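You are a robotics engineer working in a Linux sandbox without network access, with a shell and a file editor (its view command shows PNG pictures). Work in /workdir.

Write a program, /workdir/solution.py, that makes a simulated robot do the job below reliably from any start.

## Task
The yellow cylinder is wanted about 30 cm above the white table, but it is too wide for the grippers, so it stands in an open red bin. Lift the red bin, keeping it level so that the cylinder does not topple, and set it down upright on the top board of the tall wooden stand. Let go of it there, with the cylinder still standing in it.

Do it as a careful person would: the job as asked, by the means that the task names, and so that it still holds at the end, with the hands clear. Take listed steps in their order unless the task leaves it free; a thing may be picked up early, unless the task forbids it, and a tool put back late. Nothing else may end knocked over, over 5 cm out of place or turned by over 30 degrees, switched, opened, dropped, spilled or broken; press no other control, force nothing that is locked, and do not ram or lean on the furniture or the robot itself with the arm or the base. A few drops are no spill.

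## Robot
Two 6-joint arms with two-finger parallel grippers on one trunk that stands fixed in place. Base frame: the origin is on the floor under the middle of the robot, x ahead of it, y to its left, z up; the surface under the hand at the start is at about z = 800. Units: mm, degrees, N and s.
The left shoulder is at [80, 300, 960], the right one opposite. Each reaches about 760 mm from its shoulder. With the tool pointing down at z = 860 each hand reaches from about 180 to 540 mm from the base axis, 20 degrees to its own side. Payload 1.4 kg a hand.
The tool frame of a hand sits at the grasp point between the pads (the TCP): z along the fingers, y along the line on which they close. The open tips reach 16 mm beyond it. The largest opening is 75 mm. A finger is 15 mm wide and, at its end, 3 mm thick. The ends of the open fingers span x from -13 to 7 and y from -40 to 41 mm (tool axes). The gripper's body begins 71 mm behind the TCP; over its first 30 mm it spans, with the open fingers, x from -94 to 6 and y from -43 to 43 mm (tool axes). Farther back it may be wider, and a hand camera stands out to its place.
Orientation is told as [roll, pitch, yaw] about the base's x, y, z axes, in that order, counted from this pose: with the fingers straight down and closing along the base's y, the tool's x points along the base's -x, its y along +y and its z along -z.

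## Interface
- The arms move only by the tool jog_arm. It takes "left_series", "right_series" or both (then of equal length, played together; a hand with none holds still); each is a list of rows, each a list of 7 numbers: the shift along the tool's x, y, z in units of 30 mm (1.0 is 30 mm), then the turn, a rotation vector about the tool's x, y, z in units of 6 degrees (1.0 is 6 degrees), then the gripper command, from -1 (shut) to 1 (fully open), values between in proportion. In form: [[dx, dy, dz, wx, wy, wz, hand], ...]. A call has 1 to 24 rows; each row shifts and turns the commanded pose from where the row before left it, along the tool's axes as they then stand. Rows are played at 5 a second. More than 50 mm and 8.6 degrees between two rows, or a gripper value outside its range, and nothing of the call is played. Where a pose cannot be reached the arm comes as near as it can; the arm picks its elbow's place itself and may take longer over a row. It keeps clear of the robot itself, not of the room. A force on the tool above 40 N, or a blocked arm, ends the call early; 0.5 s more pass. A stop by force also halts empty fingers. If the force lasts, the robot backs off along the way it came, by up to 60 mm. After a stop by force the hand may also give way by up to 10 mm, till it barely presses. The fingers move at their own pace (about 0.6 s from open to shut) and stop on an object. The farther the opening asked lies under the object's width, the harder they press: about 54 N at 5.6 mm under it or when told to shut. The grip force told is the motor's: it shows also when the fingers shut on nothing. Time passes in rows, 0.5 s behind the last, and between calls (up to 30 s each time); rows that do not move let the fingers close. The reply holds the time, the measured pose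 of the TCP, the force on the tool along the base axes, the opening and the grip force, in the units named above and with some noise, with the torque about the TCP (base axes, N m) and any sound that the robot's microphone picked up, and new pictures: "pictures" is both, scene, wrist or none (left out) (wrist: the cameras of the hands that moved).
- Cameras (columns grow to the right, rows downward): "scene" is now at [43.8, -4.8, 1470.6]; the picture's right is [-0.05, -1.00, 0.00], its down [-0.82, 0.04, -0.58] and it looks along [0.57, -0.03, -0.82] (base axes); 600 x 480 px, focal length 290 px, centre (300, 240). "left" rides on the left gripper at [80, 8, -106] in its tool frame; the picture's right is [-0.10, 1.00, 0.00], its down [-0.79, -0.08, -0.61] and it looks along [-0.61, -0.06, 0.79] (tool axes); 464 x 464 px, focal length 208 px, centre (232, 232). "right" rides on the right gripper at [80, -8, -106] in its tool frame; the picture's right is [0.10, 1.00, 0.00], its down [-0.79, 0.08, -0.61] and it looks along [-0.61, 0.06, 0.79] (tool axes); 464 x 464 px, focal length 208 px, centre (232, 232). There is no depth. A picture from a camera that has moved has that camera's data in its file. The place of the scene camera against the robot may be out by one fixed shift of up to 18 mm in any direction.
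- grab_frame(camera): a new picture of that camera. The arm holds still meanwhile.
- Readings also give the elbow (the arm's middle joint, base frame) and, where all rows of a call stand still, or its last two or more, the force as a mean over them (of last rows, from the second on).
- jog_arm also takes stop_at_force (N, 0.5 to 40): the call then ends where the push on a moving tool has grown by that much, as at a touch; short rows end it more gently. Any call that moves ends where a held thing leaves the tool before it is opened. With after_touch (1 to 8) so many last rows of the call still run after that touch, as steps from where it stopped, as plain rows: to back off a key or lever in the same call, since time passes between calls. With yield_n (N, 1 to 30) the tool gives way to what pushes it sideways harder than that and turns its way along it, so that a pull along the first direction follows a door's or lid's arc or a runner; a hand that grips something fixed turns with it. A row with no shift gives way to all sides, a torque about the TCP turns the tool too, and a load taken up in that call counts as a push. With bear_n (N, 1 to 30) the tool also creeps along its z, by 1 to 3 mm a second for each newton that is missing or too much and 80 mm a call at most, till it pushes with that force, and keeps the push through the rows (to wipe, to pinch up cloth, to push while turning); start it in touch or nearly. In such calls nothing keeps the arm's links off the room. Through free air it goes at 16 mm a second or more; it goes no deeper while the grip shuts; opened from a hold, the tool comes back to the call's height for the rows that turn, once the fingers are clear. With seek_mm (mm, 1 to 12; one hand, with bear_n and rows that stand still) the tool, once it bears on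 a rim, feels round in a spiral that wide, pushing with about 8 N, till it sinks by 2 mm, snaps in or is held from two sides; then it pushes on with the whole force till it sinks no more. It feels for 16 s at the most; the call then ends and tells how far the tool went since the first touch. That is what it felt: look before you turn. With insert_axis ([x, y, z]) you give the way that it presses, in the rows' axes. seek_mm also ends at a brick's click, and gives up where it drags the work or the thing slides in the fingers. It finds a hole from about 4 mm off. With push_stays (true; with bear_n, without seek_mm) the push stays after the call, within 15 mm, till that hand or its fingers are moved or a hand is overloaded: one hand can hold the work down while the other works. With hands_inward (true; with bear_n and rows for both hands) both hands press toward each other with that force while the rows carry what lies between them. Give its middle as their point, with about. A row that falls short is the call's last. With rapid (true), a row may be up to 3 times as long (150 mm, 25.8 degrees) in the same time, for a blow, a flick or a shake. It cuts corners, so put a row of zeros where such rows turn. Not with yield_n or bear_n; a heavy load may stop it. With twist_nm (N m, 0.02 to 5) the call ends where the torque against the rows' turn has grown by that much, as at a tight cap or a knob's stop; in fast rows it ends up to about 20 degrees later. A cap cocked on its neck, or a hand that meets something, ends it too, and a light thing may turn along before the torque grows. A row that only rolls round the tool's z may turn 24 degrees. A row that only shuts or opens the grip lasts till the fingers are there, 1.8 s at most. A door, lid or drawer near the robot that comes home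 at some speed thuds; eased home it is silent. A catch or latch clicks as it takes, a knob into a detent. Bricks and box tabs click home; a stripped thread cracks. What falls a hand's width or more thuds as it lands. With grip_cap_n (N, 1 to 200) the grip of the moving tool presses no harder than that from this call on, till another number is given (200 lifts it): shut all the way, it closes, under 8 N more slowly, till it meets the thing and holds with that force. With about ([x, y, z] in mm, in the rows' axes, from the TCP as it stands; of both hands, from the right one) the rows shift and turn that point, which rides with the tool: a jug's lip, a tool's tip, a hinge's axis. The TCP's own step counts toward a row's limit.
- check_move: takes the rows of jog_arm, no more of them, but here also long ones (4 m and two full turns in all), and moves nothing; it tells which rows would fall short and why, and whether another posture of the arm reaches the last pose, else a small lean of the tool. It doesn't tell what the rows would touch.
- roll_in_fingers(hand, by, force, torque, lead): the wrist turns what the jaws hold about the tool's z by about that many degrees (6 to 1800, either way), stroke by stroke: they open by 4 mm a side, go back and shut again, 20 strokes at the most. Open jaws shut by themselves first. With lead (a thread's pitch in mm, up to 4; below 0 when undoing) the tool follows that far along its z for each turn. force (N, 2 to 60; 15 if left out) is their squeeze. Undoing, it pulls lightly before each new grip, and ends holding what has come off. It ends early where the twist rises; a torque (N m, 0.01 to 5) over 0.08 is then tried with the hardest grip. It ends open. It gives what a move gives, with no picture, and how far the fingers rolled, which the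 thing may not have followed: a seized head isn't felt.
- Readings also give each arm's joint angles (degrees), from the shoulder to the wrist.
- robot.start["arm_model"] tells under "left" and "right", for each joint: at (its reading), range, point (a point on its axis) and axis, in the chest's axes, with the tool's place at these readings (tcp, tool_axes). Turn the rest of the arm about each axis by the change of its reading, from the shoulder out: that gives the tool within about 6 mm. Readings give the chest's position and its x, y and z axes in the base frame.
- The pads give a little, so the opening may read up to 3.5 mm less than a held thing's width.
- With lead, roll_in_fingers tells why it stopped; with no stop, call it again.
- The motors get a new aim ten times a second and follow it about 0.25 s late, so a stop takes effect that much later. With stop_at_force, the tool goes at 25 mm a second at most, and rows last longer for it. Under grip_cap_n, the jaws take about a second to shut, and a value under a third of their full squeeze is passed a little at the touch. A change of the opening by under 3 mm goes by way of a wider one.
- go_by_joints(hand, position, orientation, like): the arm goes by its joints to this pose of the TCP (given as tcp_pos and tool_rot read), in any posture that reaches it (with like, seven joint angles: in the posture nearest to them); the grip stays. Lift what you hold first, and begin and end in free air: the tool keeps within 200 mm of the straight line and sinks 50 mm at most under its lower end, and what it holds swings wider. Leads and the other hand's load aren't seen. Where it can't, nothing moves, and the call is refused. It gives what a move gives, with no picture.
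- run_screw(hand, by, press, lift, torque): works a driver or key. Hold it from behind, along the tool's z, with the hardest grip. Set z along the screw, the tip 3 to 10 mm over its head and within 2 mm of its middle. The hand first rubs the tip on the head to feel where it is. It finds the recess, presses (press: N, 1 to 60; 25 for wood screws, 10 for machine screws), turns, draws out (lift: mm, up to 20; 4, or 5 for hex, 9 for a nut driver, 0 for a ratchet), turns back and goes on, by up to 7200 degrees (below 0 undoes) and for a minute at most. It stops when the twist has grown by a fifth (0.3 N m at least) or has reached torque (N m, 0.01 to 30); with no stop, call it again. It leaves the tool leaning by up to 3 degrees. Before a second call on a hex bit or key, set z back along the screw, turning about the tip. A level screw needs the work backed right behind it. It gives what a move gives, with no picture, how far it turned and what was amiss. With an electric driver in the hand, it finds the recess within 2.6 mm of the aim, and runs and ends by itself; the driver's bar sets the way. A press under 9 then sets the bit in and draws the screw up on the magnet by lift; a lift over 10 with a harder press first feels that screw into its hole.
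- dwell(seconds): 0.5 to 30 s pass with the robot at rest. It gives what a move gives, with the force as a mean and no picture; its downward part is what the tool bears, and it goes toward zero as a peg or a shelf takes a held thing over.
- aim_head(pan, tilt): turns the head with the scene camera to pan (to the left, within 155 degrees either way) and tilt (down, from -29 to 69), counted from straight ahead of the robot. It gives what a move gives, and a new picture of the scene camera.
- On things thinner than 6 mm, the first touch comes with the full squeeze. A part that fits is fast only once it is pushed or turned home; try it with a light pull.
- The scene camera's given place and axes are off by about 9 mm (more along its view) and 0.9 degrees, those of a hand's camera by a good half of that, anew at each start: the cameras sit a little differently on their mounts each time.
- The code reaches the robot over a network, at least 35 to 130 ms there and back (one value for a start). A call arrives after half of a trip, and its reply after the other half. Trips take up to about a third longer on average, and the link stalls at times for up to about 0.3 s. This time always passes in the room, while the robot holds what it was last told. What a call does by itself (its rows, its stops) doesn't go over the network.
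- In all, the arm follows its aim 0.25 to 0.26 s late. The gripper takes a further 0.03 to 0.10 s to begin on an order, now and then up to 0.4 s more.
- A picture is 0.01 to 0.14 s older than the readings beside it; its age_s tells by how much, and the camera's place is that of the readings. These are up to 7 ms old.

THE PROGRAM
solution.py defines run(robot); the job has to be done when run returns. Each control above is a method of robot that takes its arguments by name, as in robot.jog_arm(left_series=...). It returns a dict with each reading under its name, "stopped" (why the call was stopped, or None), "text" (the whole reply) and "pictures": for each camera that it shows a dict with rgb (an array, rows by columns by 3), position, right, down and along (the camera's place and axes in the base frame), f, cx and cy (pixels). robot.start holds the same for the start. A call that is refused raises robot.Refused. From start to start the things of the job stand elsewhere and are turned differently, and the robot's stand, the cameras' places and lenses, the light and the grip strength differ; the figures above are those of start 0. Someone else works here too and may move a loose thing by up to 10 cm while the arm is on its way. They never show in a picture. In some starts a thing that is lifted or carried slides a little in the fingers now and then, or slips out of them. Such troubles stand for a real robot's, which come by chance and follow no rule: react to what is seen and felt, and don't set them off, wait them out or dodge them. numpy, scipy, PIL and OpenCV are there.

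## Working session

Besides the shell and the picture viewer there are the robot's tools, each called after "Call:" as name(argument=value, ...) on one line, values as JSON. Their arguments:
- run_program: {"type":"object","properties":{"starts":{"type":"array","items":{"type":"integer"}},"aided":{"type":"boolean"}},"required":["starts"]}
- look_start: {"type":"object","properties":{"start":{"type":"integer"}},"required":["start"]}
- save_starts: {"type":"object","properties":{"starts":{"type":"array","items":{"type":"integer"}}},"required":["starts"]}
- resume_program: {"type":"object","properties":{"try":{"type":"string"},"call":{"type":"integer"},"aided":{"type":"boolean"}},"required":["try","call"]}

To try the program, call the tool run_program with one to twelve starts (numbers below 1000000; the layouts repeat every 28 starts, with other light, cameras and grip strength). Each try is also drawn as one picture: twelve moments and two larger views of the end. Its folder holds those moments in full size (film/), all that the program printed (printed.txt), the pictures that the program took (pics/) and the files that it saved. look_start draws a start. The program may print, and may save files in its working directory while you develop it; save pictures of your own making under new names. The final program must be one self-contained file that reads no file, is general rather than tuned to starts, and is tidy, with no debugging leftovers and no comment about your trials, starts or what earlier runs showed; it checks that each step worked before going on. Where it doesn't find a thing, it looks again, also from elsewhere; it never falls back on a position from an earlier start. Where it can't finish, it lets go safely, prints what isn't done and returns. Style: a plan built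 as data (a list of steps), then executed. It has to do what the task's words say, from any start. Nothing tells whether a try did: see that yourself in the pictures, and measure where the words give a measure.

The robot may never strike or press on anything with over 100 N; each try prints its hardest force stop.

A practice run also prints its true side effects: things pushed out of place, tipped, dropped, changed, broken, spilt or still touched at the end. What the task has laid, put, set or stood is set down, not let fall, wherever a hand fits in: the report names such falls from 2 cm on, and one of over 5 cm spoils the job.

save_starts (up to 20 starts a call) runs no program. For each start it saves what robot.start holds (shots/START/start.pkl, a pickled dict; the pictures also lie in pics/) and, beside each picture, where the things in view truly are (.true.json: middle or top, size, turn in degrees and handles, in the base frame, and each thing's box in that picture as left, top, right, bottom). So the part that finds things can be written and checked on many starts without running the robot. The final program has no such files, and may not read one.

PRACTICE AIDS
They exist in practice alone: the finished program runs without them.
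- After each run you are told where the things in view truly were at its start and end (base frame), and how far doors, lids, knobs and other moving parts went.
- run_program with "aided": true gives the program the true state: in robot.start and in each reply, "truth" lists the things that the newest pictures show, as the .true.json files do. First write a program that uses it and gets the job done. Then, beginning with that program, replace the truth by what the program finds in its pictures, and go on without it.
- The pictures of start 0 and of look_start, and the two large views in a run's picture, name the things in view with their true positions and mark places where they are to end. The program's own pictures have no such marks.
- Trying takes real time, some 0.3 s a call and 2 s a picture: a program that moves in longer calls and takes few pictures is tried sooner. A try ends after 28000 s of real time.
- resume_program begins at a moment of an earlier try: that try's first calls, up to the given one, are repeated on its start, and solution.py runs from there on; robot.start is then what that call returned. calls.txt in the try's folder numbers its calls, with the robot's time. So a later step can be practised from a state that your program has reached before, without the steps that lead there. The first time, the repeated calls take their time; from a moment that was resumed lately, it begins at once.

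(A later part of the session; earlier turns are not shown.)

View /workdir/pics/z.png

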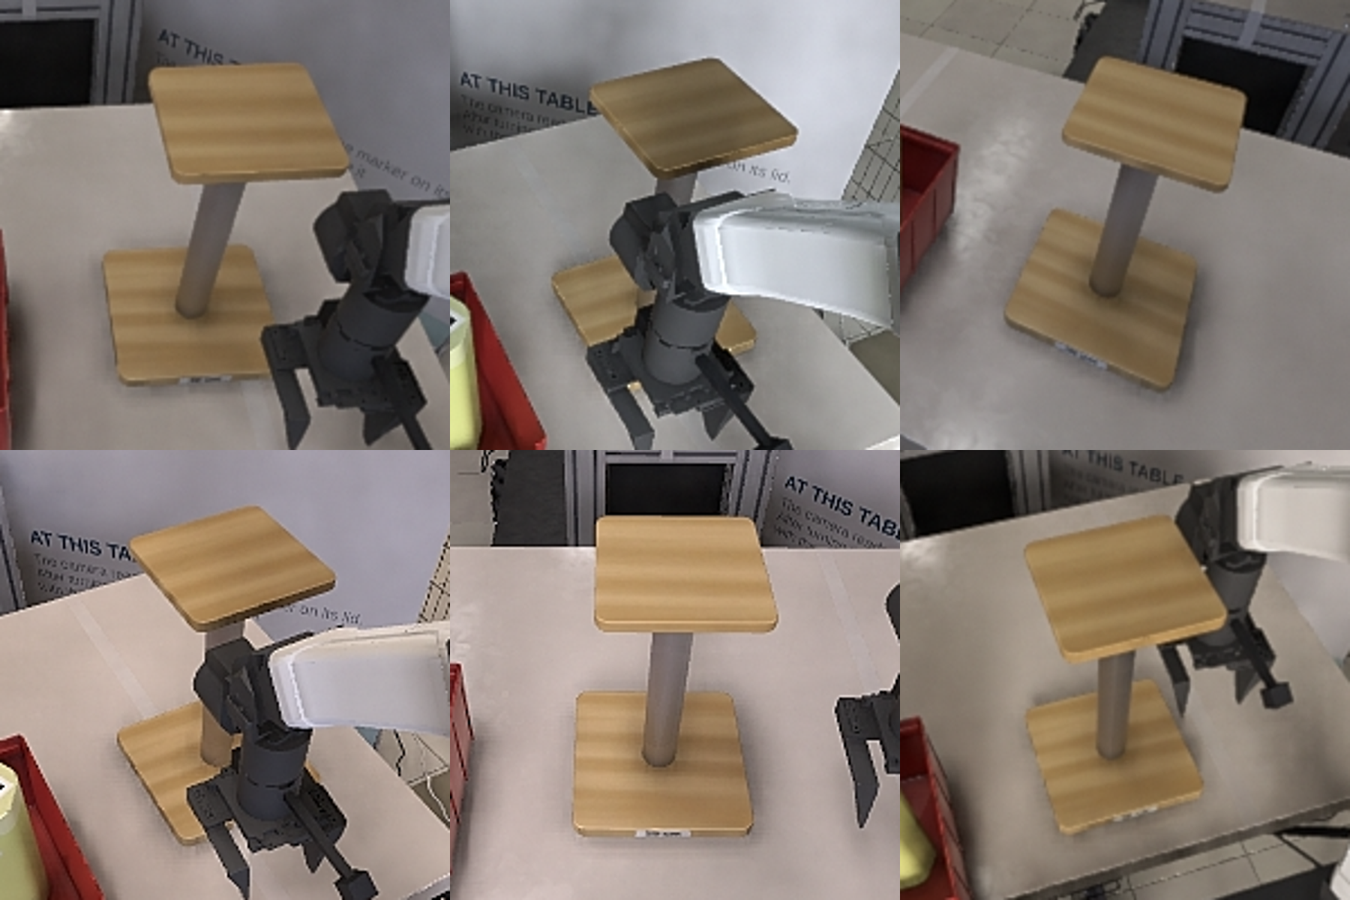

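```bash
cd /workdir; python -c "import cv2;print(cv2.__version__,hasattr(cv2,'aruco'))"; cat > dev/vis.py <<'E'
import cv2, json
import numpy as np
from PIL import Image
from scipy.spatial.transform import Rotation
np.set_printoptions(precision=1,suppress=True,linewidth=200)
TABLE_Z=800.
def load(f):
    p={k:(np.array(v) if isinstance(v,list) else v) for k,v in json.load(open(f[:-4]+'.json')).items()}
    p['rgb']=np.array(Image.open(f).convert('RGB')); return p
def pose(p=(0,0,0),turn=(0,0,0)):
    T=np.eye(4);T[:3,:3]=Rotation.from_rotvec(turn,degrees=True).as_matrix();T[:3,3]=p;return T
def apply(T,P): return np.asarray(P,float)@T[:3,:3].T+T[:3,3]
def rotvec(R): return Rotation.from_matrix(R[:3,:3]).as_rotvec(degrees=True)
def nudged(T,d):
    N=pose(T[:3,3]+d[:3],d[3:]);N[:3,:3]=N[:3,:3]@T[:3,:3];return N
def gap(A,B): return np.r_[B[:3,3]-A[:3,3],rotvec(B[:3,:3]@A[:3,:3].T)]
def show(T): return np.r_[T[:3,3],Rotation.from_matrix(T[:3,:3]).as_euler('xyz',degrees=True)]
class View:
    def __init__(s,pic):
        s.eye=np.array(pic['position'],float)
        s.axes=np.array([pic['right'],pic['down'],pic['along']],float)
        s.f=pic['f'];s.centre=np.array([pic['cx'],pic['cy']])-.5
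        rgb=np.asarray(pic['rgb'],np.float32)
        hi,lo=rgb.max(2),rgb.min(2)
        grey=rgb[(hi>70)&(hi<245)&(lo>.72*hi)]
        if len(grey)>500:
            w=np.median(grey/grey.mean(1,keepdims=True),0);rgb=rgb/w
        s.rgb=rgb
        h,sa,v=cv2.split(cv2.cvtColor(cv2.GaussianBlur(rgb,(0,0),.7),cv2.COLOR_RGB2HSV))
        s.hsv=h,sa,v
        s.masks={'red':((h<19)|(h>335))&(sa>.38)&(sa*v>14),
                 'wood':(h>24)&(h<47)&(sa>.33)&(v>45),
                 'yellow':(h>49)&(h<80)&(sa>.2)&(v>55),
                 'dark':(v<75)&(sa*v<14)}
    def depth(s,P): return (P-s.eye)@s.axes[2]
    def project(s,P):
        c=(P-s.eye)@s.axes.T
        return s.centre+s.f*c[...,:2]/np.maximum(c[...,2:],1.)
    def at_height(s,uv,z):
        ray=np.r_[(uv-s.centre)/s.f,1]@s.axes
        return s.eye+ray*(z-s.eye[2])/min(ray[2],-1e-3)
    def fill(s,img,P,val):
        d=s.depth(P)-5
        if (d<0).any():
            Q=[]
            for i in range(len(P)):
                if d[i-1]*d[i]<0:Q.append(P[i-1]+(P[i]-P[i-1])*d[i-1]/(d[i-1]-d[i]))
                if d[i]>=0:Q.append(P[i])
            if len(Q)<3:return
            P=np.array(Q)
        cv2.fillConvexPoly(img,cv2.convexHull(np.round(s.project(P)*16).astype(np.int32)),val,shift=4)
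def samples(lines,step,counts=None):
    P,D=[],[]
    for k,(a,b) in enumerate(lines):
        a,b=np.array(a,float),np.array(b,float);l=np.linalg.norm(b-a)
        n=counts[k] if counts else max(1,int(l/step))
        m=min(.4,4/l)
        for t in m+(1-2*m)*(np.arange(n)+.5)/n: P.append(a+t*(b-a));D.append((b-a)/l)
    return np.array(P),np.array(D)
def ring(P): return [(P[i-1],P[i]) for i in range(len(P))]
class Bin:
    colour='red'
    def __init__(s,d=(-116,117.5,73,65,12,48,33,56,1.5),counts=None):
        f,b,w,low,post,lw,l0,l1,lo=d;H=125
        across=lambda x,y0,y1,z0,z1:[(x,y0,z0),(x,y1,z0),(x,y1,z1),(x,y0,z1)]
        side=lambda y:[(f,y,0),(b,y,0),(b,y,H),(f,y,H)]
        floor=[(f,-w,0),(b,-w,0),(b,w,0),(f,w,0)]
        s.faces=[np.array(x,float) for x in(side(w),side(-w),across(b,-w,w,0,H),floor,across(f,-w,w,0,low),across(f,w-post,w,0,H),across(f,-w,post-w,0,H))]
        s.label=np.array(across(f-lo,-lw,lw,l0,l1))
        rim=[(f,w,H),(b,w,H),(b,-w,H),(f,-w,H),(f,post-w,H),(f,post-w,low),(f,w-post,low),(f,w-post,H)]
        c=.8
        lines=ring(rim)+ring(floor)+ring(s.label)+[((x,y,0),(x,y,H)) for x in(f+c,b-c) for y in(w-c,c-w)]
        s.counts=[max(1,int(np.linalg.norm(np.subtract(a,b))/4)) for a,b in lines]
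        s.points,s.dirs=samples(lines,4,counts)
    def draw(s,view,T):
        img=np.zeros(view.rgb.shape[:2],np.uint8)
        for F in s.faces: view.fill(img,apply(T,F),1)
        L=apply(T,s.label)
        if (view.eye-L[0])@T[:3,0]<0: view.fill(img,L,0)
        return img
class Stand:
    colour='wood'
    def __init__(s,d=(80,15,100,18),counts=None):
        t,tt,b,bt=d;lines=[];s.boards=[]
        for h,z0,z1 in((t,300-tt,300),(b,0,bt)):
            c=h-9
            o=[(h,-c),(h,c),(c,h),(-c,h),(-h,c),(-h,-c),(-c,-h),(c,-h)]
            s.boards.append(np.array([(x,y,z) for z in(z0,z1) for x,y in o],float))
            for z in(z0,z1): lines+=[((*o[i],z),(*o[i+1],z)) for i in(0,2,4,6)]
        s.counts=[max(1,int(np.linalg.norm(np.subtract(a,b))/5)) for a,b in lines]
        s.points,s.dirs=samples(lines,5,counts)
    def draw(s,view,T):
        img=np.zeros(view.rgb.shape[:2],np.uint8)
        for F in s.boards: view.fill(img,apply(T,F),1)
        return img
def pick(img,uv,mode=cv2.INTER_NEAREST):
    uv=np.clip(uv,-1e4,1e4).astype(np.float32)
    return cv2.remap(img,uv[...,0],uv[...,1],mode,borderMode=cv2.BORDER_REPLICATE)
def match(view,model,T,reach):
    P=apply(T,model.points);uv=view.project(P)
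    t=view.project(apply(T,model.points+model.dirs))-uv
    ln=np.linalg.norm(t,axis=1)+1e-9
    n=np.c_[t[:,1],-t[:,0]]/ln[:,None]
    sides=pick(model.draw(view,T),uv[:,None]+n[:,None]*np.array([-2.,2])[:,None]).astype(int)
    sign=sides[:,0]-sides[:,1]
    h,w=view.rgb.shape[:2]
    idx=np.flatnonzero((sign!=0)&(view.depth(P)>10)&(uv>3).all(1)&(uv<[w-4,h-4]).all(1))
    if not len(idx): return idx,uv[idx],n[idx],ln[idx],0
    uv,n=uv[idx],(n*sign[:,None])[idx]
    line=lambda at:uv[:,None]+n[:,None]*at[...,None]
    steps=np.arange(-reach,reach+1.)
    m=pick(view.masks[model.colour].astype(np.uint8),line(steps[None]))>0
    cost=np.where(m[:,:-1]&~m[:,1:],np.abs(steps[:-1]+.5),np.inf)
    at=steps[cost.argmin(1)]+.5
    ok=np.isfinite(cost.min(1))
    ok&=pick(view.masks['dark'].astype(np.uint8),line(at[:,None]+[2.5,4])).sum(1)<2
    fine=np.arange(-2.5,2.6,.5)
    c=pick(view.rgb,line(at[:,None]+fine),cv2.INTER_LINEAR)
    span=c[:,0]-c[:,-1]
    share=np.clip(np.einsum('ijk,ik->ij',c-c[:,-1:],span)/((span**2).sum(1)[:,None]+1e-6),0,1)
    at=at-2.75+.5*share.sum(1)
    return idx[ok],(uv+n*at[:,None])[ok],n[ok],ln[idx][ok],len(idx)
def fit(view,model,T,prior,sigma,reaches=(12,12,8,8,5,5,3,3,3)):
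    sigma=np.array(sigma,float)
    for reach in reaches:
        idx,uv,n,ln,tot=match(view,model,T,reach)
        if len(idx)<10: return T,0,None
        res=lambda T:((view.project(apply(T,model.points[idx]))-uv)*n).sum(1)
        for _ in range(3):
            r=res(T)
            J=np.array([(res(nudged(T,e*.01))-r)/.01 for e in np.eye(6)]).T
            w=np.minimum(1,ln*2)/(1+(r/(reach/3))**2)**2/(reach/1.5)**2
            A=J.T@(J*w[:,None])+np.diag(sigma**-2)
            T=nudged(T,np.linalg.solve(A,gap(T,prior)/sigma**2-J.T@(w*r)))
    return T,(np.abs(res(T))<1.5).sum()/tot,np.sqrt(np.diag(np.linalg.inv(A)))
def overlap(view,model,T,mask=None):
    m=model.draw(view,T)>0
    mask=view.masks[model.colour] if mask is None else mask
    both=np.count_nonzero(m&mask)
    hid=np.count_nonzero(m&~mask&(view.masks['dark']|view.masks['yellow']))
    return both/max(1,np.count_nonzero(m|mask)-.8*hid)
def find(view,model,height,yaws):
    mask=view.masks[model.colour]
    n,lab,st,cen=cv2.connectedComponentsWithStats(cv2.morphologyEx(mask.astype(np.uint8),cv2.MORPH_CLOSE,np.ones((5,5))))
    best=(0,None,0,None)
    for k in range(1,n):
        if st[k,4]<250: continue
        p=view.at_height(st[k,:2]+st[k,2:4]/2,TABLE_Z+height)
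        if not(150<p[0]<950 and abs(p[1])<800):continue
        for yaw in yaws:
            T0=pose([p[0],p[1],TABLE_Z],[0,0,yaw])
            T,q,sd=fit(view,model,T0,T0,[100,100,8,.7,.7,40],(20,20,12,12,8,5,3,3))
            near=cv2.dilate(model.draw(view,T),np.ones((31,31)))>0
            o=overlap(view,model,T,mask&near)
            if o*q>best[0]:best=(o*q,T,o,sd)
    return best
def overlay(view,model,T,z=2):
    im=cv2.resize(np.clip(view.rgb,0,255).astype(np.uint8),None,fx=z,fy=z,interpolation=cv2.INTER_CUBIC)
    P=apply(T,model.points)
    for u in view.project(P[view.depth(P)>10]): cv2.circle(im,tuple(int(x) for x in (u+.5)*z),1,(0,255,255),-1)
    for u in match(view,model,T,3)[1]: cv2.circle(im,tuple(int(x) for x in (u+.5)*z),1,(0,255,0),-1)
    return im
E
cat > dev/t1.py <<'E'
import sys,time,pickle; sys.path.insert(0,'dev')
from vis import *
B,S=Bin(),Stand();out=[]
for i in range(40):
    v=View(pickle.load(open(f'shots/{i}/start.pkl','rb'))['pictures']['scene'])
    d={x['name']:x for x in json.load(open(f'shots/{i}/pics/000_scene.true.json'))['things']}
    t=time.time()
    b=find(v,B,65,range(0,360,30));s=find(v,S,295,(-30,0,30))
    eb=show(b[1])-[*d['parts bin']['centre'][:2],800,0,0,0];es=show(s[1])-[*d['tall wooden stand']['centre'][:2],800,0,0,0]
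    out.append((i,b[1],s[1]))
    print(i,'%.2f %.2f'%(b[0],b[2]),eb,'| %.2f %.2f'%(s[0],s[2]),es,'%.1f'%(time.time()-t))
pickle.dump(out,open('dev/t1.pkl','wb'))
E
python dev/t1.py
```

```text
4.12.0 True
0 0.48 0.63 [11.7 14.1  5.6 -0.1 -0.1  0.4] | 0.59 0.81 [29.2  9.7 -4.7  0.   0.9  0.3] 0.2
1 0.52 0.60 [15.8  2.   6.1 -0.  -0.2 -0.3] | 0.46 0.76 [28.9 -6.7 -0.2 -0.   0.1 -0.2] 0.2
2 0.30 0.63 [  7.4 -12.3  -1.5  -0.    0.   -0.6] | 0.52 0.81 [ 15.6 -25.7  -2.6   0.   -0.1  -0.6] 0.2
3 0.32 0.61 [ 5.7 -2.3  5.1 -0.  -0.1 -0.4] | 0.36 0.74 [ 22.4 -10.    0.4  -0.2   0.4  -1.8] 0.2
4 0.45 0.66 [ 7.8  1.4 12.8 -0.2 -0.2 -0.7] | 0.46 0.77 [19.1 -8.5  5.1  0.2  0.4 -1.3] 0.2
5 0.55 0.66 [-3.7  6.1  2.8  0.3  0.   0.6] | 0.22 0.61 [-1.2  0.3 -1.4 -0.2  0.3  0.2] 0.2
6 0.46 0.68 [10.5  2.5  9.  -0.2 -0.1 -0.7] | 0.54 0.79 [27.1 -3.  -1.3 -0.   0.4  0. ] 0.2
7 0.34 0.62 [ 7.2 34.5  1.3 -0.1 -0.1  0.7] | 0.49 0.80 [20.5 18.1  7.8  1.   0.5  0.2] 0.2
8 0.26 0.52 [11.7 14.1  5.2  0.1 -0.2  0.3] | 0.47 0.78 [27.4  7.8  4.5  0.7  0.1  0.4] 0.2
9 0.23 0.48 [24.6 -7.8 -3.3  0.  -0.   0.3] | 0.40 0.72 [ 32.6 -12.   -0.9   0.1  -0.1  -0.7] 0.2
10 0.50 0.61 [14.   5.5  8.9 -0.1 -0.3 -0.6] | 0.50 0.74 [27.  -5.4  4.2  0.1  0.6 -0.8] 0.2
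11 0.32 0.57 [13.5 15.6 -1.6  0.2 -0.1  0.6] | 0.44 0.79 [31.3  6.  -3.7  0.5 -0.2  0.2] 0.2
12 0.53 0.65 [ 13.1 -10.6  18.4  -0.1  -0.2   0.3] | 0.41 0.73 [ 31.5 -28.2   6.    0.3   0.6   0.5] 0.2
13 0.31 0.63 [ 4.9 -2.5  4.8  0.1 -0.2 -0. ] | 0.49 0.75 [ 10.3 -15.3   6.8  -0.6   0.9  -1.1] 0.2
14 0.47 0.62 [ -2.  -10.4  -5.6   0.2  -0.1   0.3] | 0.50 0.78 [ 10.5 -16.   -0.2   0.3  -0.1   0.4] 0.2
15 0.55 0.63 [-11.7   9.7  12.   -0.   -0.    0.3] | 0.40 0.74 [ 5.7  1.6 -0.7  0.1  0.1 -0.8] 0.2
16 0.24 0.52 [ 8.  -7.  -1.3  0.1 -0.1 -1. ] | 0.52 0.79 [ 20.4 -12.7  -1.7   0.6   0.1  -0.6] 0.2
17 0.47 0.66 [-9.4  0.9  9.  -0.2 -0.1 -1.2] | 0.51 0.78 [-7.  -8.1  3.   0.3  0.1 -0.7] 0.2
18 0.40 0.60 [-1.2 -8.2 -3.3  0.1 -0.1  0.1] | 0.44 0.76 [  8.2 -11.9   2.2   0.2   0.4   0.7] 0.2
19 0.46 0.61 [-2.2 10.3  4.7  0.2 -0.2 -0.8] | 0.36 0.70 [ 5.   1.3 -4.8  0.2 -0.1 -1.5] 0.2
20 0.16 0.48 [-18.8  23.4   4.9   0.   -0.    1.1] | 0.42 0.75 [ 0.7 -2.   1.9  0.1  0.5 -0.4] 0.2
21 0.44 0.64 [-22.8  20.    4.   -0.2  -0.   -0.6] | 0.31 0.66 [-20.3  18.7  -1.1  -0.3   0.2   0.3] 0.2
22 0.55 0.64 [-4.4  3.3  5.1 -0.1 -0.   0.4] | 0.26 0.64 [ 0.5  0.3  0.9 -0.1  0.2  1.8] 0.2
23 0.48 0.69 [ 0.3 14.3 13.1 -0.  -0.1  0.2] | 0.49 0.82 [22.4  8.2  5.1 -0.2  0.3  0.3] 0.2
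24 0.46 0.58 [-1.  -6.3 -2.6 -0.1 -0.1  0.6] | 0.32 0.68 [18.7 -6.4 -5.2  0.4 -0.3  0.7] 0.2
25 0.51 0.66 [-7.9 -5.2  4.4 -0.2 -0.  -0.3] | 0.30 0.69 [-7.7 -4.6 -4.  -0.4  0.4 -0.2] 0.2
26 0.28 0.62 [13.6 -3.7  6.2  0.1 -0.2 -0.3] | 0.75 0.84 [ 21.4 -13.6  -3.1   0.4   1.3  -0.5] 0.2
27 0.35 0.60 [ 7.7  8.3  7.3  0.  -0.2 -1. ] | 0.57 0.80 [17.1 -7.8 -0.7  0.5  1.  -1.2] 0.2
28 0.48 0.61 [10.3 -0.5  9.5 -0.  -0.2 -1.3] | 0.46 0.76 [25.9 -7.3  0.6  0.   0.3 -0.7] 0.2
29 0.36 0.59 [-19.8   2.2   6.4   0.1  -0.3  -0.6] | 0.46 0.76 [-12.8  -7.1  -1.    0.5  -0.1  -0.8] 0.2
30 0.39 0.63 [ 0.7 -4.4 -7.2  0.2 -0.   0.2] | 0.53 0.79 [  9.6 -10.4 -13.8   0.6  -0.1   0.3] 0.2
31 0.38 0.61 [-11.1   7.4  11.   -0.1  -0.2   0.1] | 0.34 0.69 [14.5 -3.3  3.6 -0.6  0.9  0.8] 0.2
32 0.52 0.68 [-0.1  6.   5.3 -0.2  0.  -0.6] | 0.44 0.76 [18.   2.7  1.  -0.3  0.3 -0.3] 0.2
33 0.59 0.66 [-0.2  3.8  3.3  0.2  0.1  1. ] | 0.24 0.64 [10.5 -3.5 -4.7  0.2  0.1  7.9] 0.2
34 0.47 0.64 [ 9.6  3.6  6.9 -0.1 -0.2 -1.3] | 0.47 0.76 [22.4 -5.  -3.7 -0.2  0.1 -0.6] 0.2
35 0.24 0.54 [-10.3  19.3   0.8   0.   -0.1   2.1] | 0.62 0.83 [4.5 0.8 6.9 0.1 1.  0.2] 0.2
36 0.23 0.49 [ 8.7  6.7 -4.2  0.1 -0.1 -0.1] | 0.48 0.75 [20.5 -2.  -4.2  0.7 -0.1  0.4] 0.2
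37 0.22 0.49 [ 4.5  7.3 -5.9  0.1 -0.1  0.3] | 0.46 0.77 [11.8  3.6 -2.4  0.6  0.1  0.1] 0.2
38 0.46 0.64 [-8.2 -1.6  2.   0.  -0.   0.3] | 0.39 0.74 [ 8.7  1.5 -6.1 -0.4  0.1  0. ] 0.2
39 0.23 0.52 [24.9 -2.9  0.2  0.1 -0.2 -0.4] | 0.46 0.80 [ 29.5 -13.8   3.1  -0.6   0.5  -1.2] 0.2
```

```bash
cd /workdir; cat > dev/t2.py <<'E'
import sys,time,pickle,glob; sys.path.insert(0,'dev')
from vis import *
views=[]
for i in range(40):
    v=View(pickle.load(open(f'shots/{i}/start.pkl','rb'))['pictures']['scene'])
    d={x['name']:x for x in json.load(open(f'shots/{i}/pics/000_scene.true.json'))['things']}
    views.append((v,pose([*d['parts bin']['centre'][:2],800]),pose([*d['tall wooden stand']['centre'][:2],800]),[12,12,8,.7,.7,.7]))
for f in '006_left 008_left 011_left 012_left 004_right 007_right 009_right'.split():
    views.append((View(load(f'runs/003_start0/pics/{f}.png')),pose([450,91,800]),pose([520,-209,800]),[30,30,30,5,5,5]))
for f,p,y in[('005',[549,80],0),('006',[549,80],0),('020',[559,83],3),('035',[573,87],5),('036',[573,87],5),('050',[567,98],13)]:
    views.append((View(load(f'runs/005_start4/pics/{f}_right.png')),pose([*p,800],[0,0,y]),pose([619,-220,800]),[30,30,30,5,5,5]))
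def calib(M,d,k,views):
    d=np.array(d,float);Ts=[x[k] for x in views]
    for it,reach in enumerate([12,8,8,5,5,3,3,3,3,3,3]):
        m=M(d);A=np.eye(len(d))*1e-2;g=np.zeros(len(d));qs=[]
        for j,x in enumerate(views):
            v=x[0];sig=np.array(x[3])
            T,q,_=fit(v,m,Ts[j],x[k],sig,(reach,) if it else(40,30,20,20,12,12));Ts[j]=T;qs.append(q)
            idx,uv,n,ln,tot=match(v,m,T,reach)
            if len(idx)<10:continue
            res=lambda T,mm:((v.project(apply(T,mm.points[idx]))-uv)*n).sum(1)
            r=res(T,m);w=np.minimum(1,ln*2)/(1+(r/(reach/3))**2)**2/(reach/1.5)**2
            J=np.array([(res(nudged(T,e*.01),m)-r)/.01 for e in np.eye(6)]).T
            K=np.array([(res(T,M(d+e*.01,m.counts))-r)/.01 for e in np.eye(len(d))]).T
            a=J.T@(J*w[:,None])+np.diag(sig**-2.);b=J.T@(K*w[:,None]);ga=gap(T,x[k])/sig**2-J.T@(w*r)
            A+=K.T@(K*w[:,None])-b.T@np.linalg.solve(a,b);g+=-K.T@(w*r)-b.T@np.linalg.solve(a,ga)
        d+=np.linalg.solve(A,g)
    print(d,np.sqrt(np.diag(np.linalg.inv(A))),np.round(qs,2).tolist())
    return M(d),Ts
B,Tb=calib(Bin,(-116,117.5,73,65,12,48,33,56,1.5),1,views)
S,Ts=calib(Stand,(85,15,100,18),2,views[:40])
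ims=[cv2.rotate(overlay(x[0],B,T,1),cv2.ROTATE_180) for x,T in list(zip(views,Tb))[40:52]]
Image.fromarray(np.vstack([np.hstack(ims[i:i+4]) for i in(0,4,8)])).save('pics/a.png')
for x,T in list(zip(views,Tb))[40:]:print(gap(x[1],T))
for k,TT in((1,Tb),(2,Ts)):
    e=np.array([gap(x[k],T) for x,T in zip(views[:40],TT)]);print(e.mean(0),e.std(0))
E
python dev/t2.py
```

```text
[-111.8  122.3   75.    56.6   11.4   53.7   34.3   59.6    2.9] [1.9 2.  0.2 0.4 0.4 0.2 0.2 0.2 0.3] [0.8, 0.86, 0.55, 0.57, 0.81, 0.98, 0.74, 0.63, 0.53, 0.32, 0.89, 0.54, 0.93, 0.51, 0.77, 0.91, 0.56, 0.78, 0.74, 0.77, 0.44, 0.8, 0.94, 0.76, 0.9, 0.86, 0.5, 0.66, 0.78, 0.68, 0.69, 0.7, 0.83, 0.98, 0.79, 0.42, 0.52, 0.45, 0.82, 0.51, 0.78, 0.53, 0.6, 0.39, 0.64, 0.53, 0.55, 0.57, 0.54, 0.75, 0.63, 0.56, 0.6]
[ 76.7  12.  103.2   1.8] [0.3 0.7 0.2 0.5] [0.8, 0.86, 0.81, 0.62, 0.73, 0.5, 0.84, 0.82, 0.74, 0.57, 0.75, 0.73, 0.54, 0.67, 0.82, 0.68, 0.78, 0.83, 0.84, 0.76, 0.74, 0.59, 0.51, 0.81, 0.47, 0.49, 0.9, 0.83, 0.78, 0.87, 0.82, 0.64, 0.73, 0.51, 0.8, 0.89, 0.65, 0.75, 0.68, 0.8]
[-12.6  -8.  -13.8  -0.5   2.9   0.9]
[-13.2   0.5 -12.1   1.1   2.6   0.9]
[-12.6  -3.6  -4.8  -1.    3.4   0.6]
[ -9.3  -3.2 -12.    0.3   1.2   1.9]
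[ 3.2 10.4  2.3  2.   1.1  0.1]
[-0.7  8.   1.6  2.1  1.9  0.3]
[-0.6  7.4  1.3  1.9  2.   0.2]
[-3.8  6.   8.4  3.  -1.1 -0.9]
[ 3.   2.7  7.7  3.  -1.5 -0.6]
[-3.6  0.7  7.1  2.9 -0.7 -1.4]
[-8.8  4.2  8.2  3.4  1.5 -0.2]
[-6.2  1.7  0.6  2.9  3.9 -0.5]
[ 0.7  0.7  7.3  3.2 -1.4 -1.2]
[0.2 2.8 1.7 0.1 0.1 0. ] [9.8 8.5 6.8 0.2 0.2 0.3]
[15.7 -6.8 -0.  -0.2 -0.2 -0.1] [10.5  9.1  7.3  0.3  0.3  0.2]
```

View /workdir/pics/a.png

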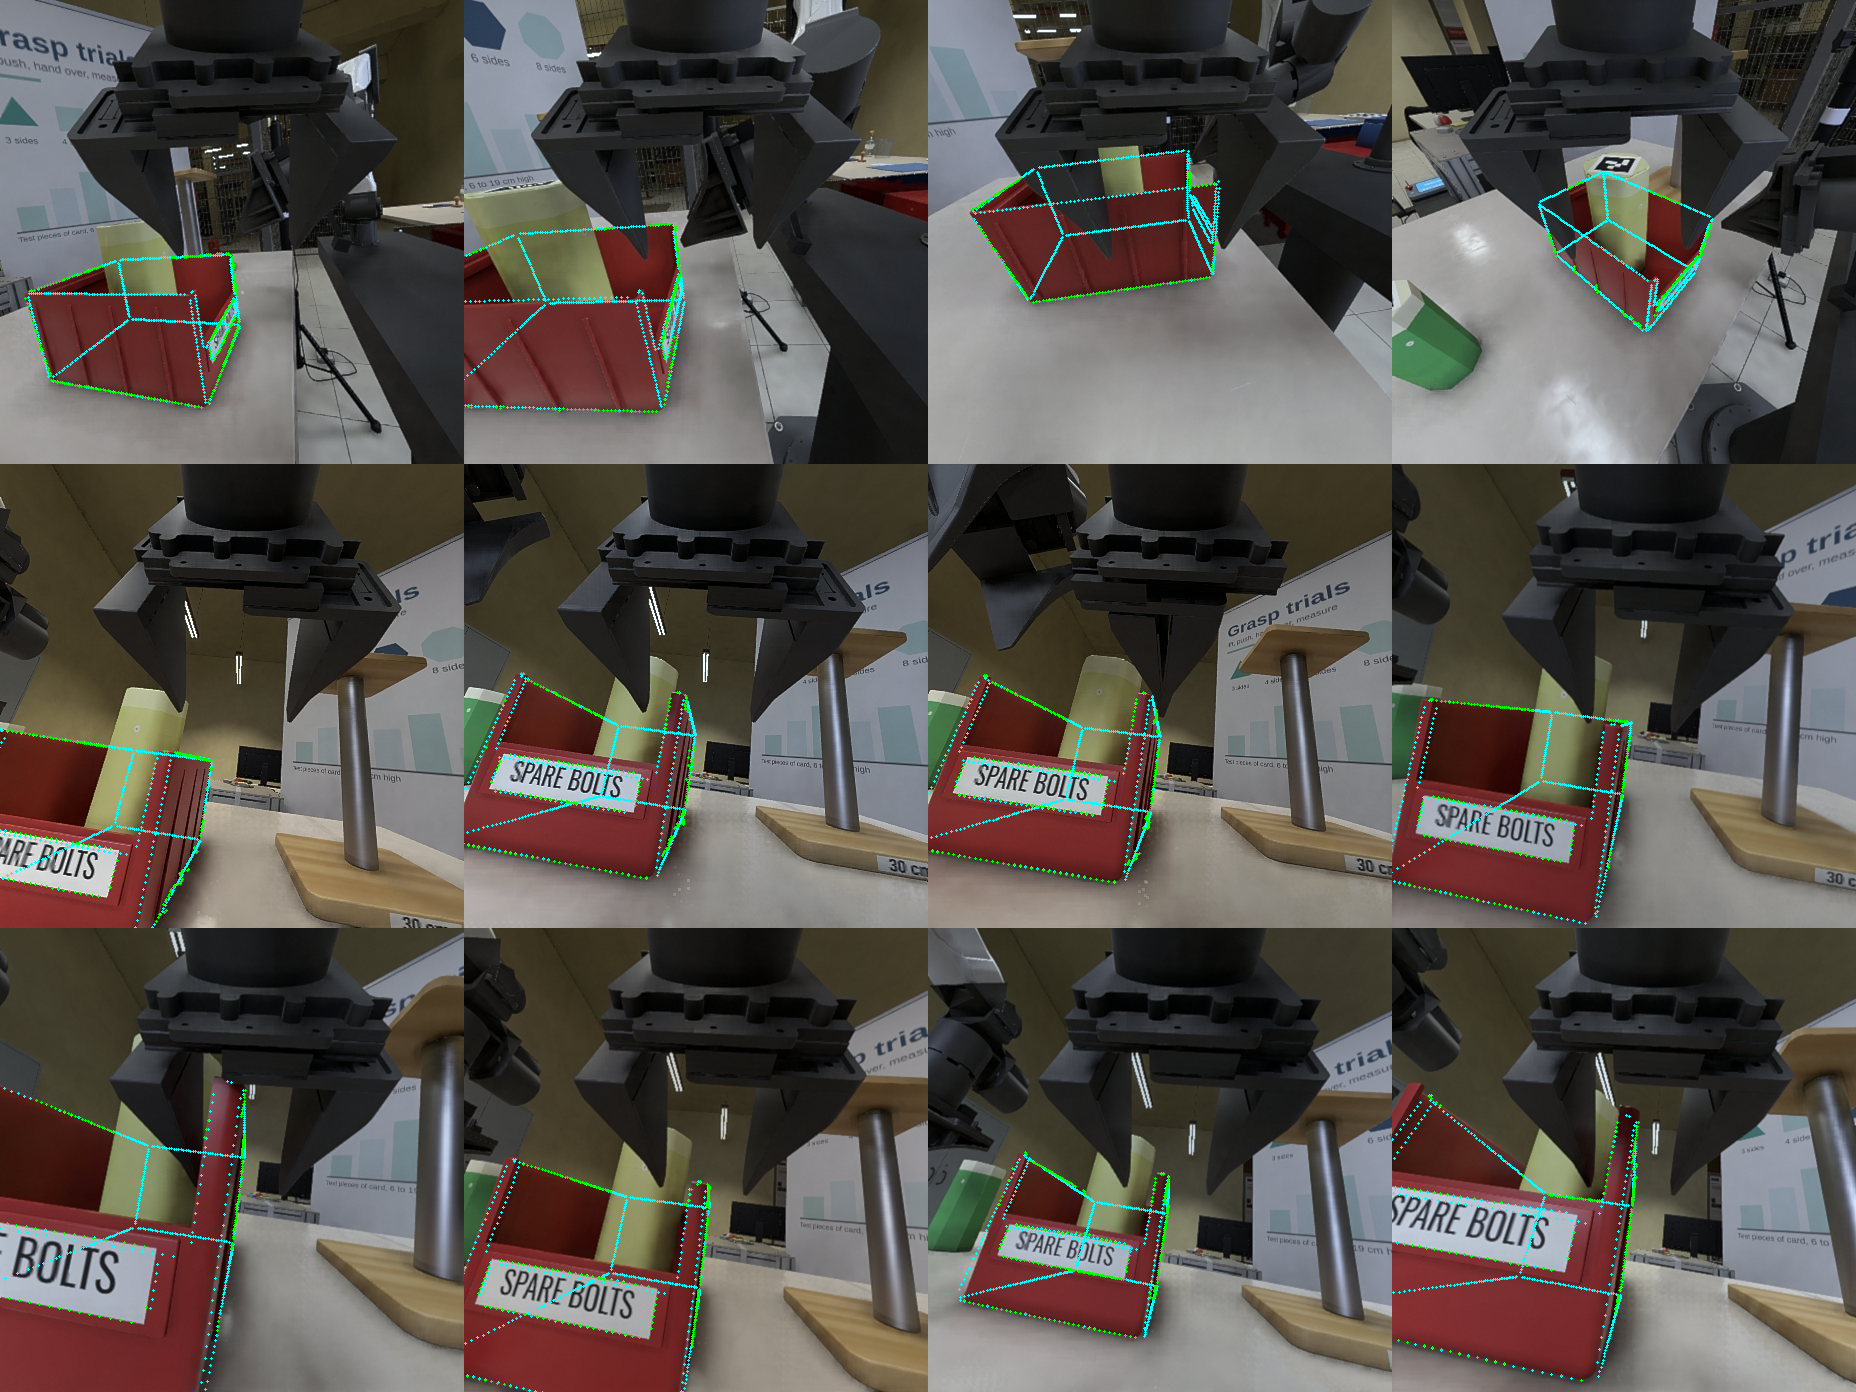

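```bash
cd /workdir; sed -i 's/d=(-116,117.5,73,65,12,48,33,56,1.5),counts/d=(-117.3,117.3,75,70,12,53.8,34.4,59.7,2.6),counts/' dev/vis.py; cat > dev/t3.py <<'E'
import sys,time,pickle,glob; sys.path.insert(0,'dev')
from vis import *
ims=[];S=Stand((80,15,100,18))
for i in (0,8,3,26):
    v=View(pickle.load(open(f'shots/{i}/start.pkl','rb'))['pictures']['scene'])
    d={x['name']:x for x in json.load(open(f'shots/{i}/pics/000_scene.true.json'))['things']}
    T=pose([*d['tall wooden stand']['centre'][:2],800])
    b=d['tall wooden stand']['box']; cx=(b[0]+b[2])//2; cy=(b[1]+b[3])//2
    u=v.project(apply(T,np.vstack(S.boards)));print(b,u.min(0),u.max(0))
    T2=fit(v,S,T,T,[12,12,8,.7,.7,.7])[0]
    ims.append(np.vstack([overlay(v,S,t,3)[(cy-80)*3:(cy+80)*3,(cx-70)*3:(cx+70)*3] for t in(T,T2)]))
Image.fromarray(np.hstack(ims)).save('pics/a.png')
E
python dev/t3.py
```

```text
[319, 118, 429, 262] [323.9 123. ] [439.4 267.3]
[289, 168, 381, 311] [291.9 173.7] [387.9 317.5]
[334, 218, 442, 368] [330.3 219.2] [437.7 367.6]
[290, 182, 383, 320] [286.1 186.9] [380.3 324.6]
```

View /workdir/pics/a.png

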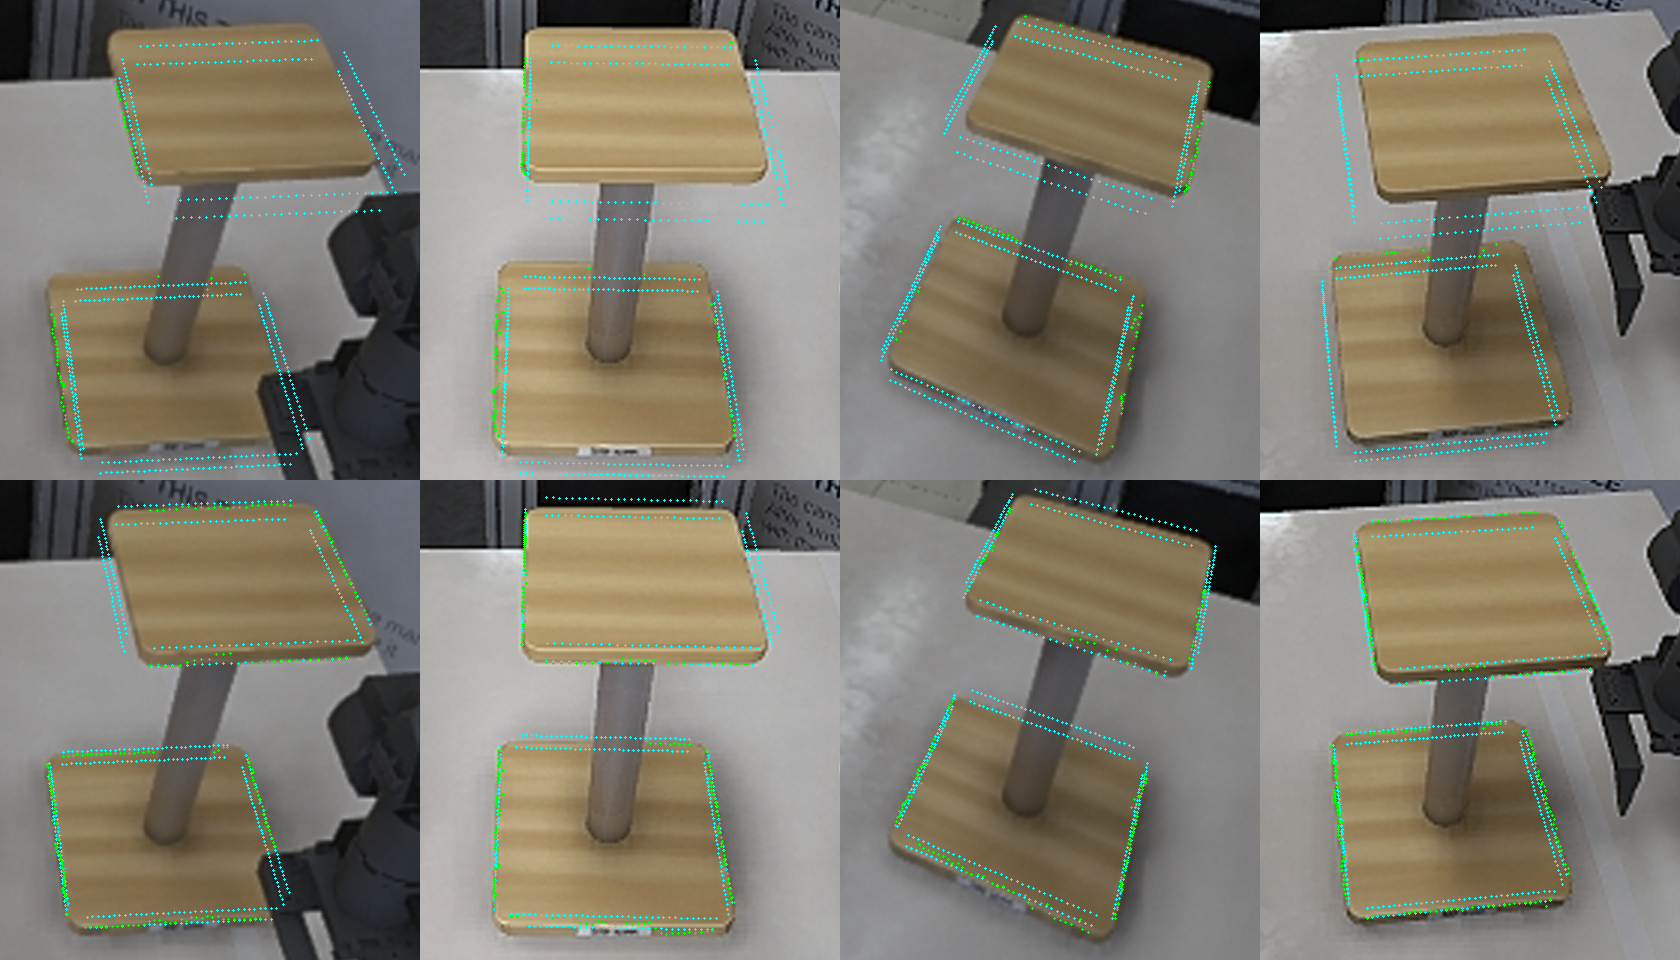

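```bash
cd /workdir; python - <<'E'
import re
s=open('dev/vis.py').read()
s=s.replace("for z in(z0,z1): lines+=[((*o[i],z)","for z in((z0,z1) if z0 else (z1,)): lines+=[((*o[i],z)")
s=s.replace("d=(80,15,100,18)","d=(75,12,100,18)").replace("(h<47)&(sa>.33)&(v>45)","(h<47)&(sa>.27)&(v>35)")
open('dev/vis.py','w').write(s)
s=open('dev/t2.py').read()
s=s[:s.index('B,Tb=')]+'''
S,Ts=calib(Stand,(75,12,100,18),2,views[:40])
hs=[]
for x,T in zip(views,Ts):
    m=cv2.erode(S.draw(x[0],T),np.ones((3,3)))>0;m&=x[0].hsv[1]>.2;m&=x[0].hsv[2]>60
    hs.append([np.percentile(c[m],[3,50,97]) for c in x[0].hsv])
hs=np.array(hs)*np.array([1,100,1])[:,None];print(hs.min(0),hs.max(0))
E=[]
for k,M in((1,Bin()),(2,Stand())):
    e=np.array([gap(x[k],fit(x[0],M,x[k],x[k],[100,100,12,.7,.7,40],(20,20,12,12,8,5,3,3,2,2))[0]) for x in views[:40]]);print(e.mean(0),e.std(0));E.append(e)
print((E[0]-E[1]).mean(0),(E[0]-E[1]).std(0))
'''
open('dev/t2b.py','w').write(s)
E
python dev/t2b.py
```

```text
[ 79.1  -0.1 102.5  14.4] [0.3 0.2 0.4 1.1] [0.73, 0.89, 0.72, 0.66, 0.76, 0.82, 0.89, 0.79, 0.78, 0.6, 0.72, 0.61, 0.78, 0.73, 0.79, 0.82, 0.71, 0.82, 0.79, 0.9, 0.73, 0.76, 0.81, 0.66, 0.66, 0.67, 0.85, 0.81, 0.86, 0.8, 0.72, 0.73, 0.73, 0.81, 0.87, 0.77, 0.62, 0.58, 0.74, 0.73]
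[[ 32.9  37.1  38.8]
 [ 21.7  35.1  40.8]
 [ 63.4  99.5 130.4]] [[ 36.4  40.  222.4]
 [ 28.3  38.7  44.4]
 [124.9 206.2 232.4]]
[5.3 4.3 1.5 0.1 0.  0.1] [11.  10.1  8.3  0.2  0.2  0.8]
[-3.3 -0.7 10.3  0.   0.6 -0. ] [11.2  9.   8.8  0.3  0.3  0.7]
[ 8.6  5.  -8.9  0.  -0.6  0.1] [4.4 5.4 5.3 0.3 0.3 0.7]
```

```bash
cd /workdir; sed -i 's/(h>24)&(h<47)&(sa>.27)&(v>35)/(h>22)\&(h<47)\&(sa>.19)\&(v>35)/' dev/vis.py; python dev/t2b.py; cat > dev/t3.py <<'E'
import sys,time,pickle,glob; sys.path.insert(0,'dev')
from vis import *
ims=[];S=Stand((75,12,100,18))
for i in (0,8,3,9):
    v=View(pickle.load(open(f'shots/{i}/start.pkl','rb'))['pictures']['scene'])
    d={x['name']:x for x in json.load(open(f'shots/{i}/pics/000_scene.true.json'))['things']}
    T=pose([*d['tall wooden stand']['centre'][:2],800])
    b=d['tall wooden stand']['box']; cx=(b[0]+b[2])//2; cy=(b[1]+b[3])//2
    T2=fit(v,S,T,T,[12,12,8,.7,.7,.7])[0]
    a=overlay(v,S,T2,3)
    m=cv2.resize(np.dstack([np.clip(v.hsv[1]*500,0,255)]*2+[v.masks['wood']*255]).astype(np.uint8),None,fx=3,fy=3,interpolation=0)
    ims.append(np.vstack([t[(cy-80)*3:(cy+80)*3,(cx-70)*3:(cx+70)*3] for t in(a,m)]))
Image.fromarray(np.hstack(ims)).save('pics/a.png')
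E
python dev/t3.py
```

```text
[ 79.4  -0.  103.   14.9] [0.3 0.2 0.4 1.1] [0.72, 0.88, 0.74, 0.68, 0.76, 0.83, 0.89, 0.79, 0.77, 0.63, 0.76, 0.63, 0.81, 0.74, 0.8, 0.84, 0.69, 0.83, 0.77, 0.9, 0.73, 0.77, 0.82, 0.69, 0.66, 0.68, 0.95, 0.79, 0.87, 0.82, 0.72, 0.74, 0.74, 0.82, 0.87, 0.78, 0.62, 0.59, 0.75, 0.71]
[[ 32.9  37.1  38.8]
 [ 21.7  35.1  40.8]
 [ 63.5  99.5 130.5]] [[ 36.4  40.  222.4]
 [ 27.8  38.7  44.4]
 [125.  206.1 232.4]]
[5.3 4.3 1.5 0.1 0.  0.1] [11.  10.1  8.3  0.2  0.2  0.8]
[-3.2 -0.7 11.   0.   0.5  0. ] [11.6  9.   9.   0.3  0.3  0.6]
[ 8.6  5.  -9.5  0.1 -0.5  0.1] [4.3 5.3 5.2 0.3 0.3 0.7]
```

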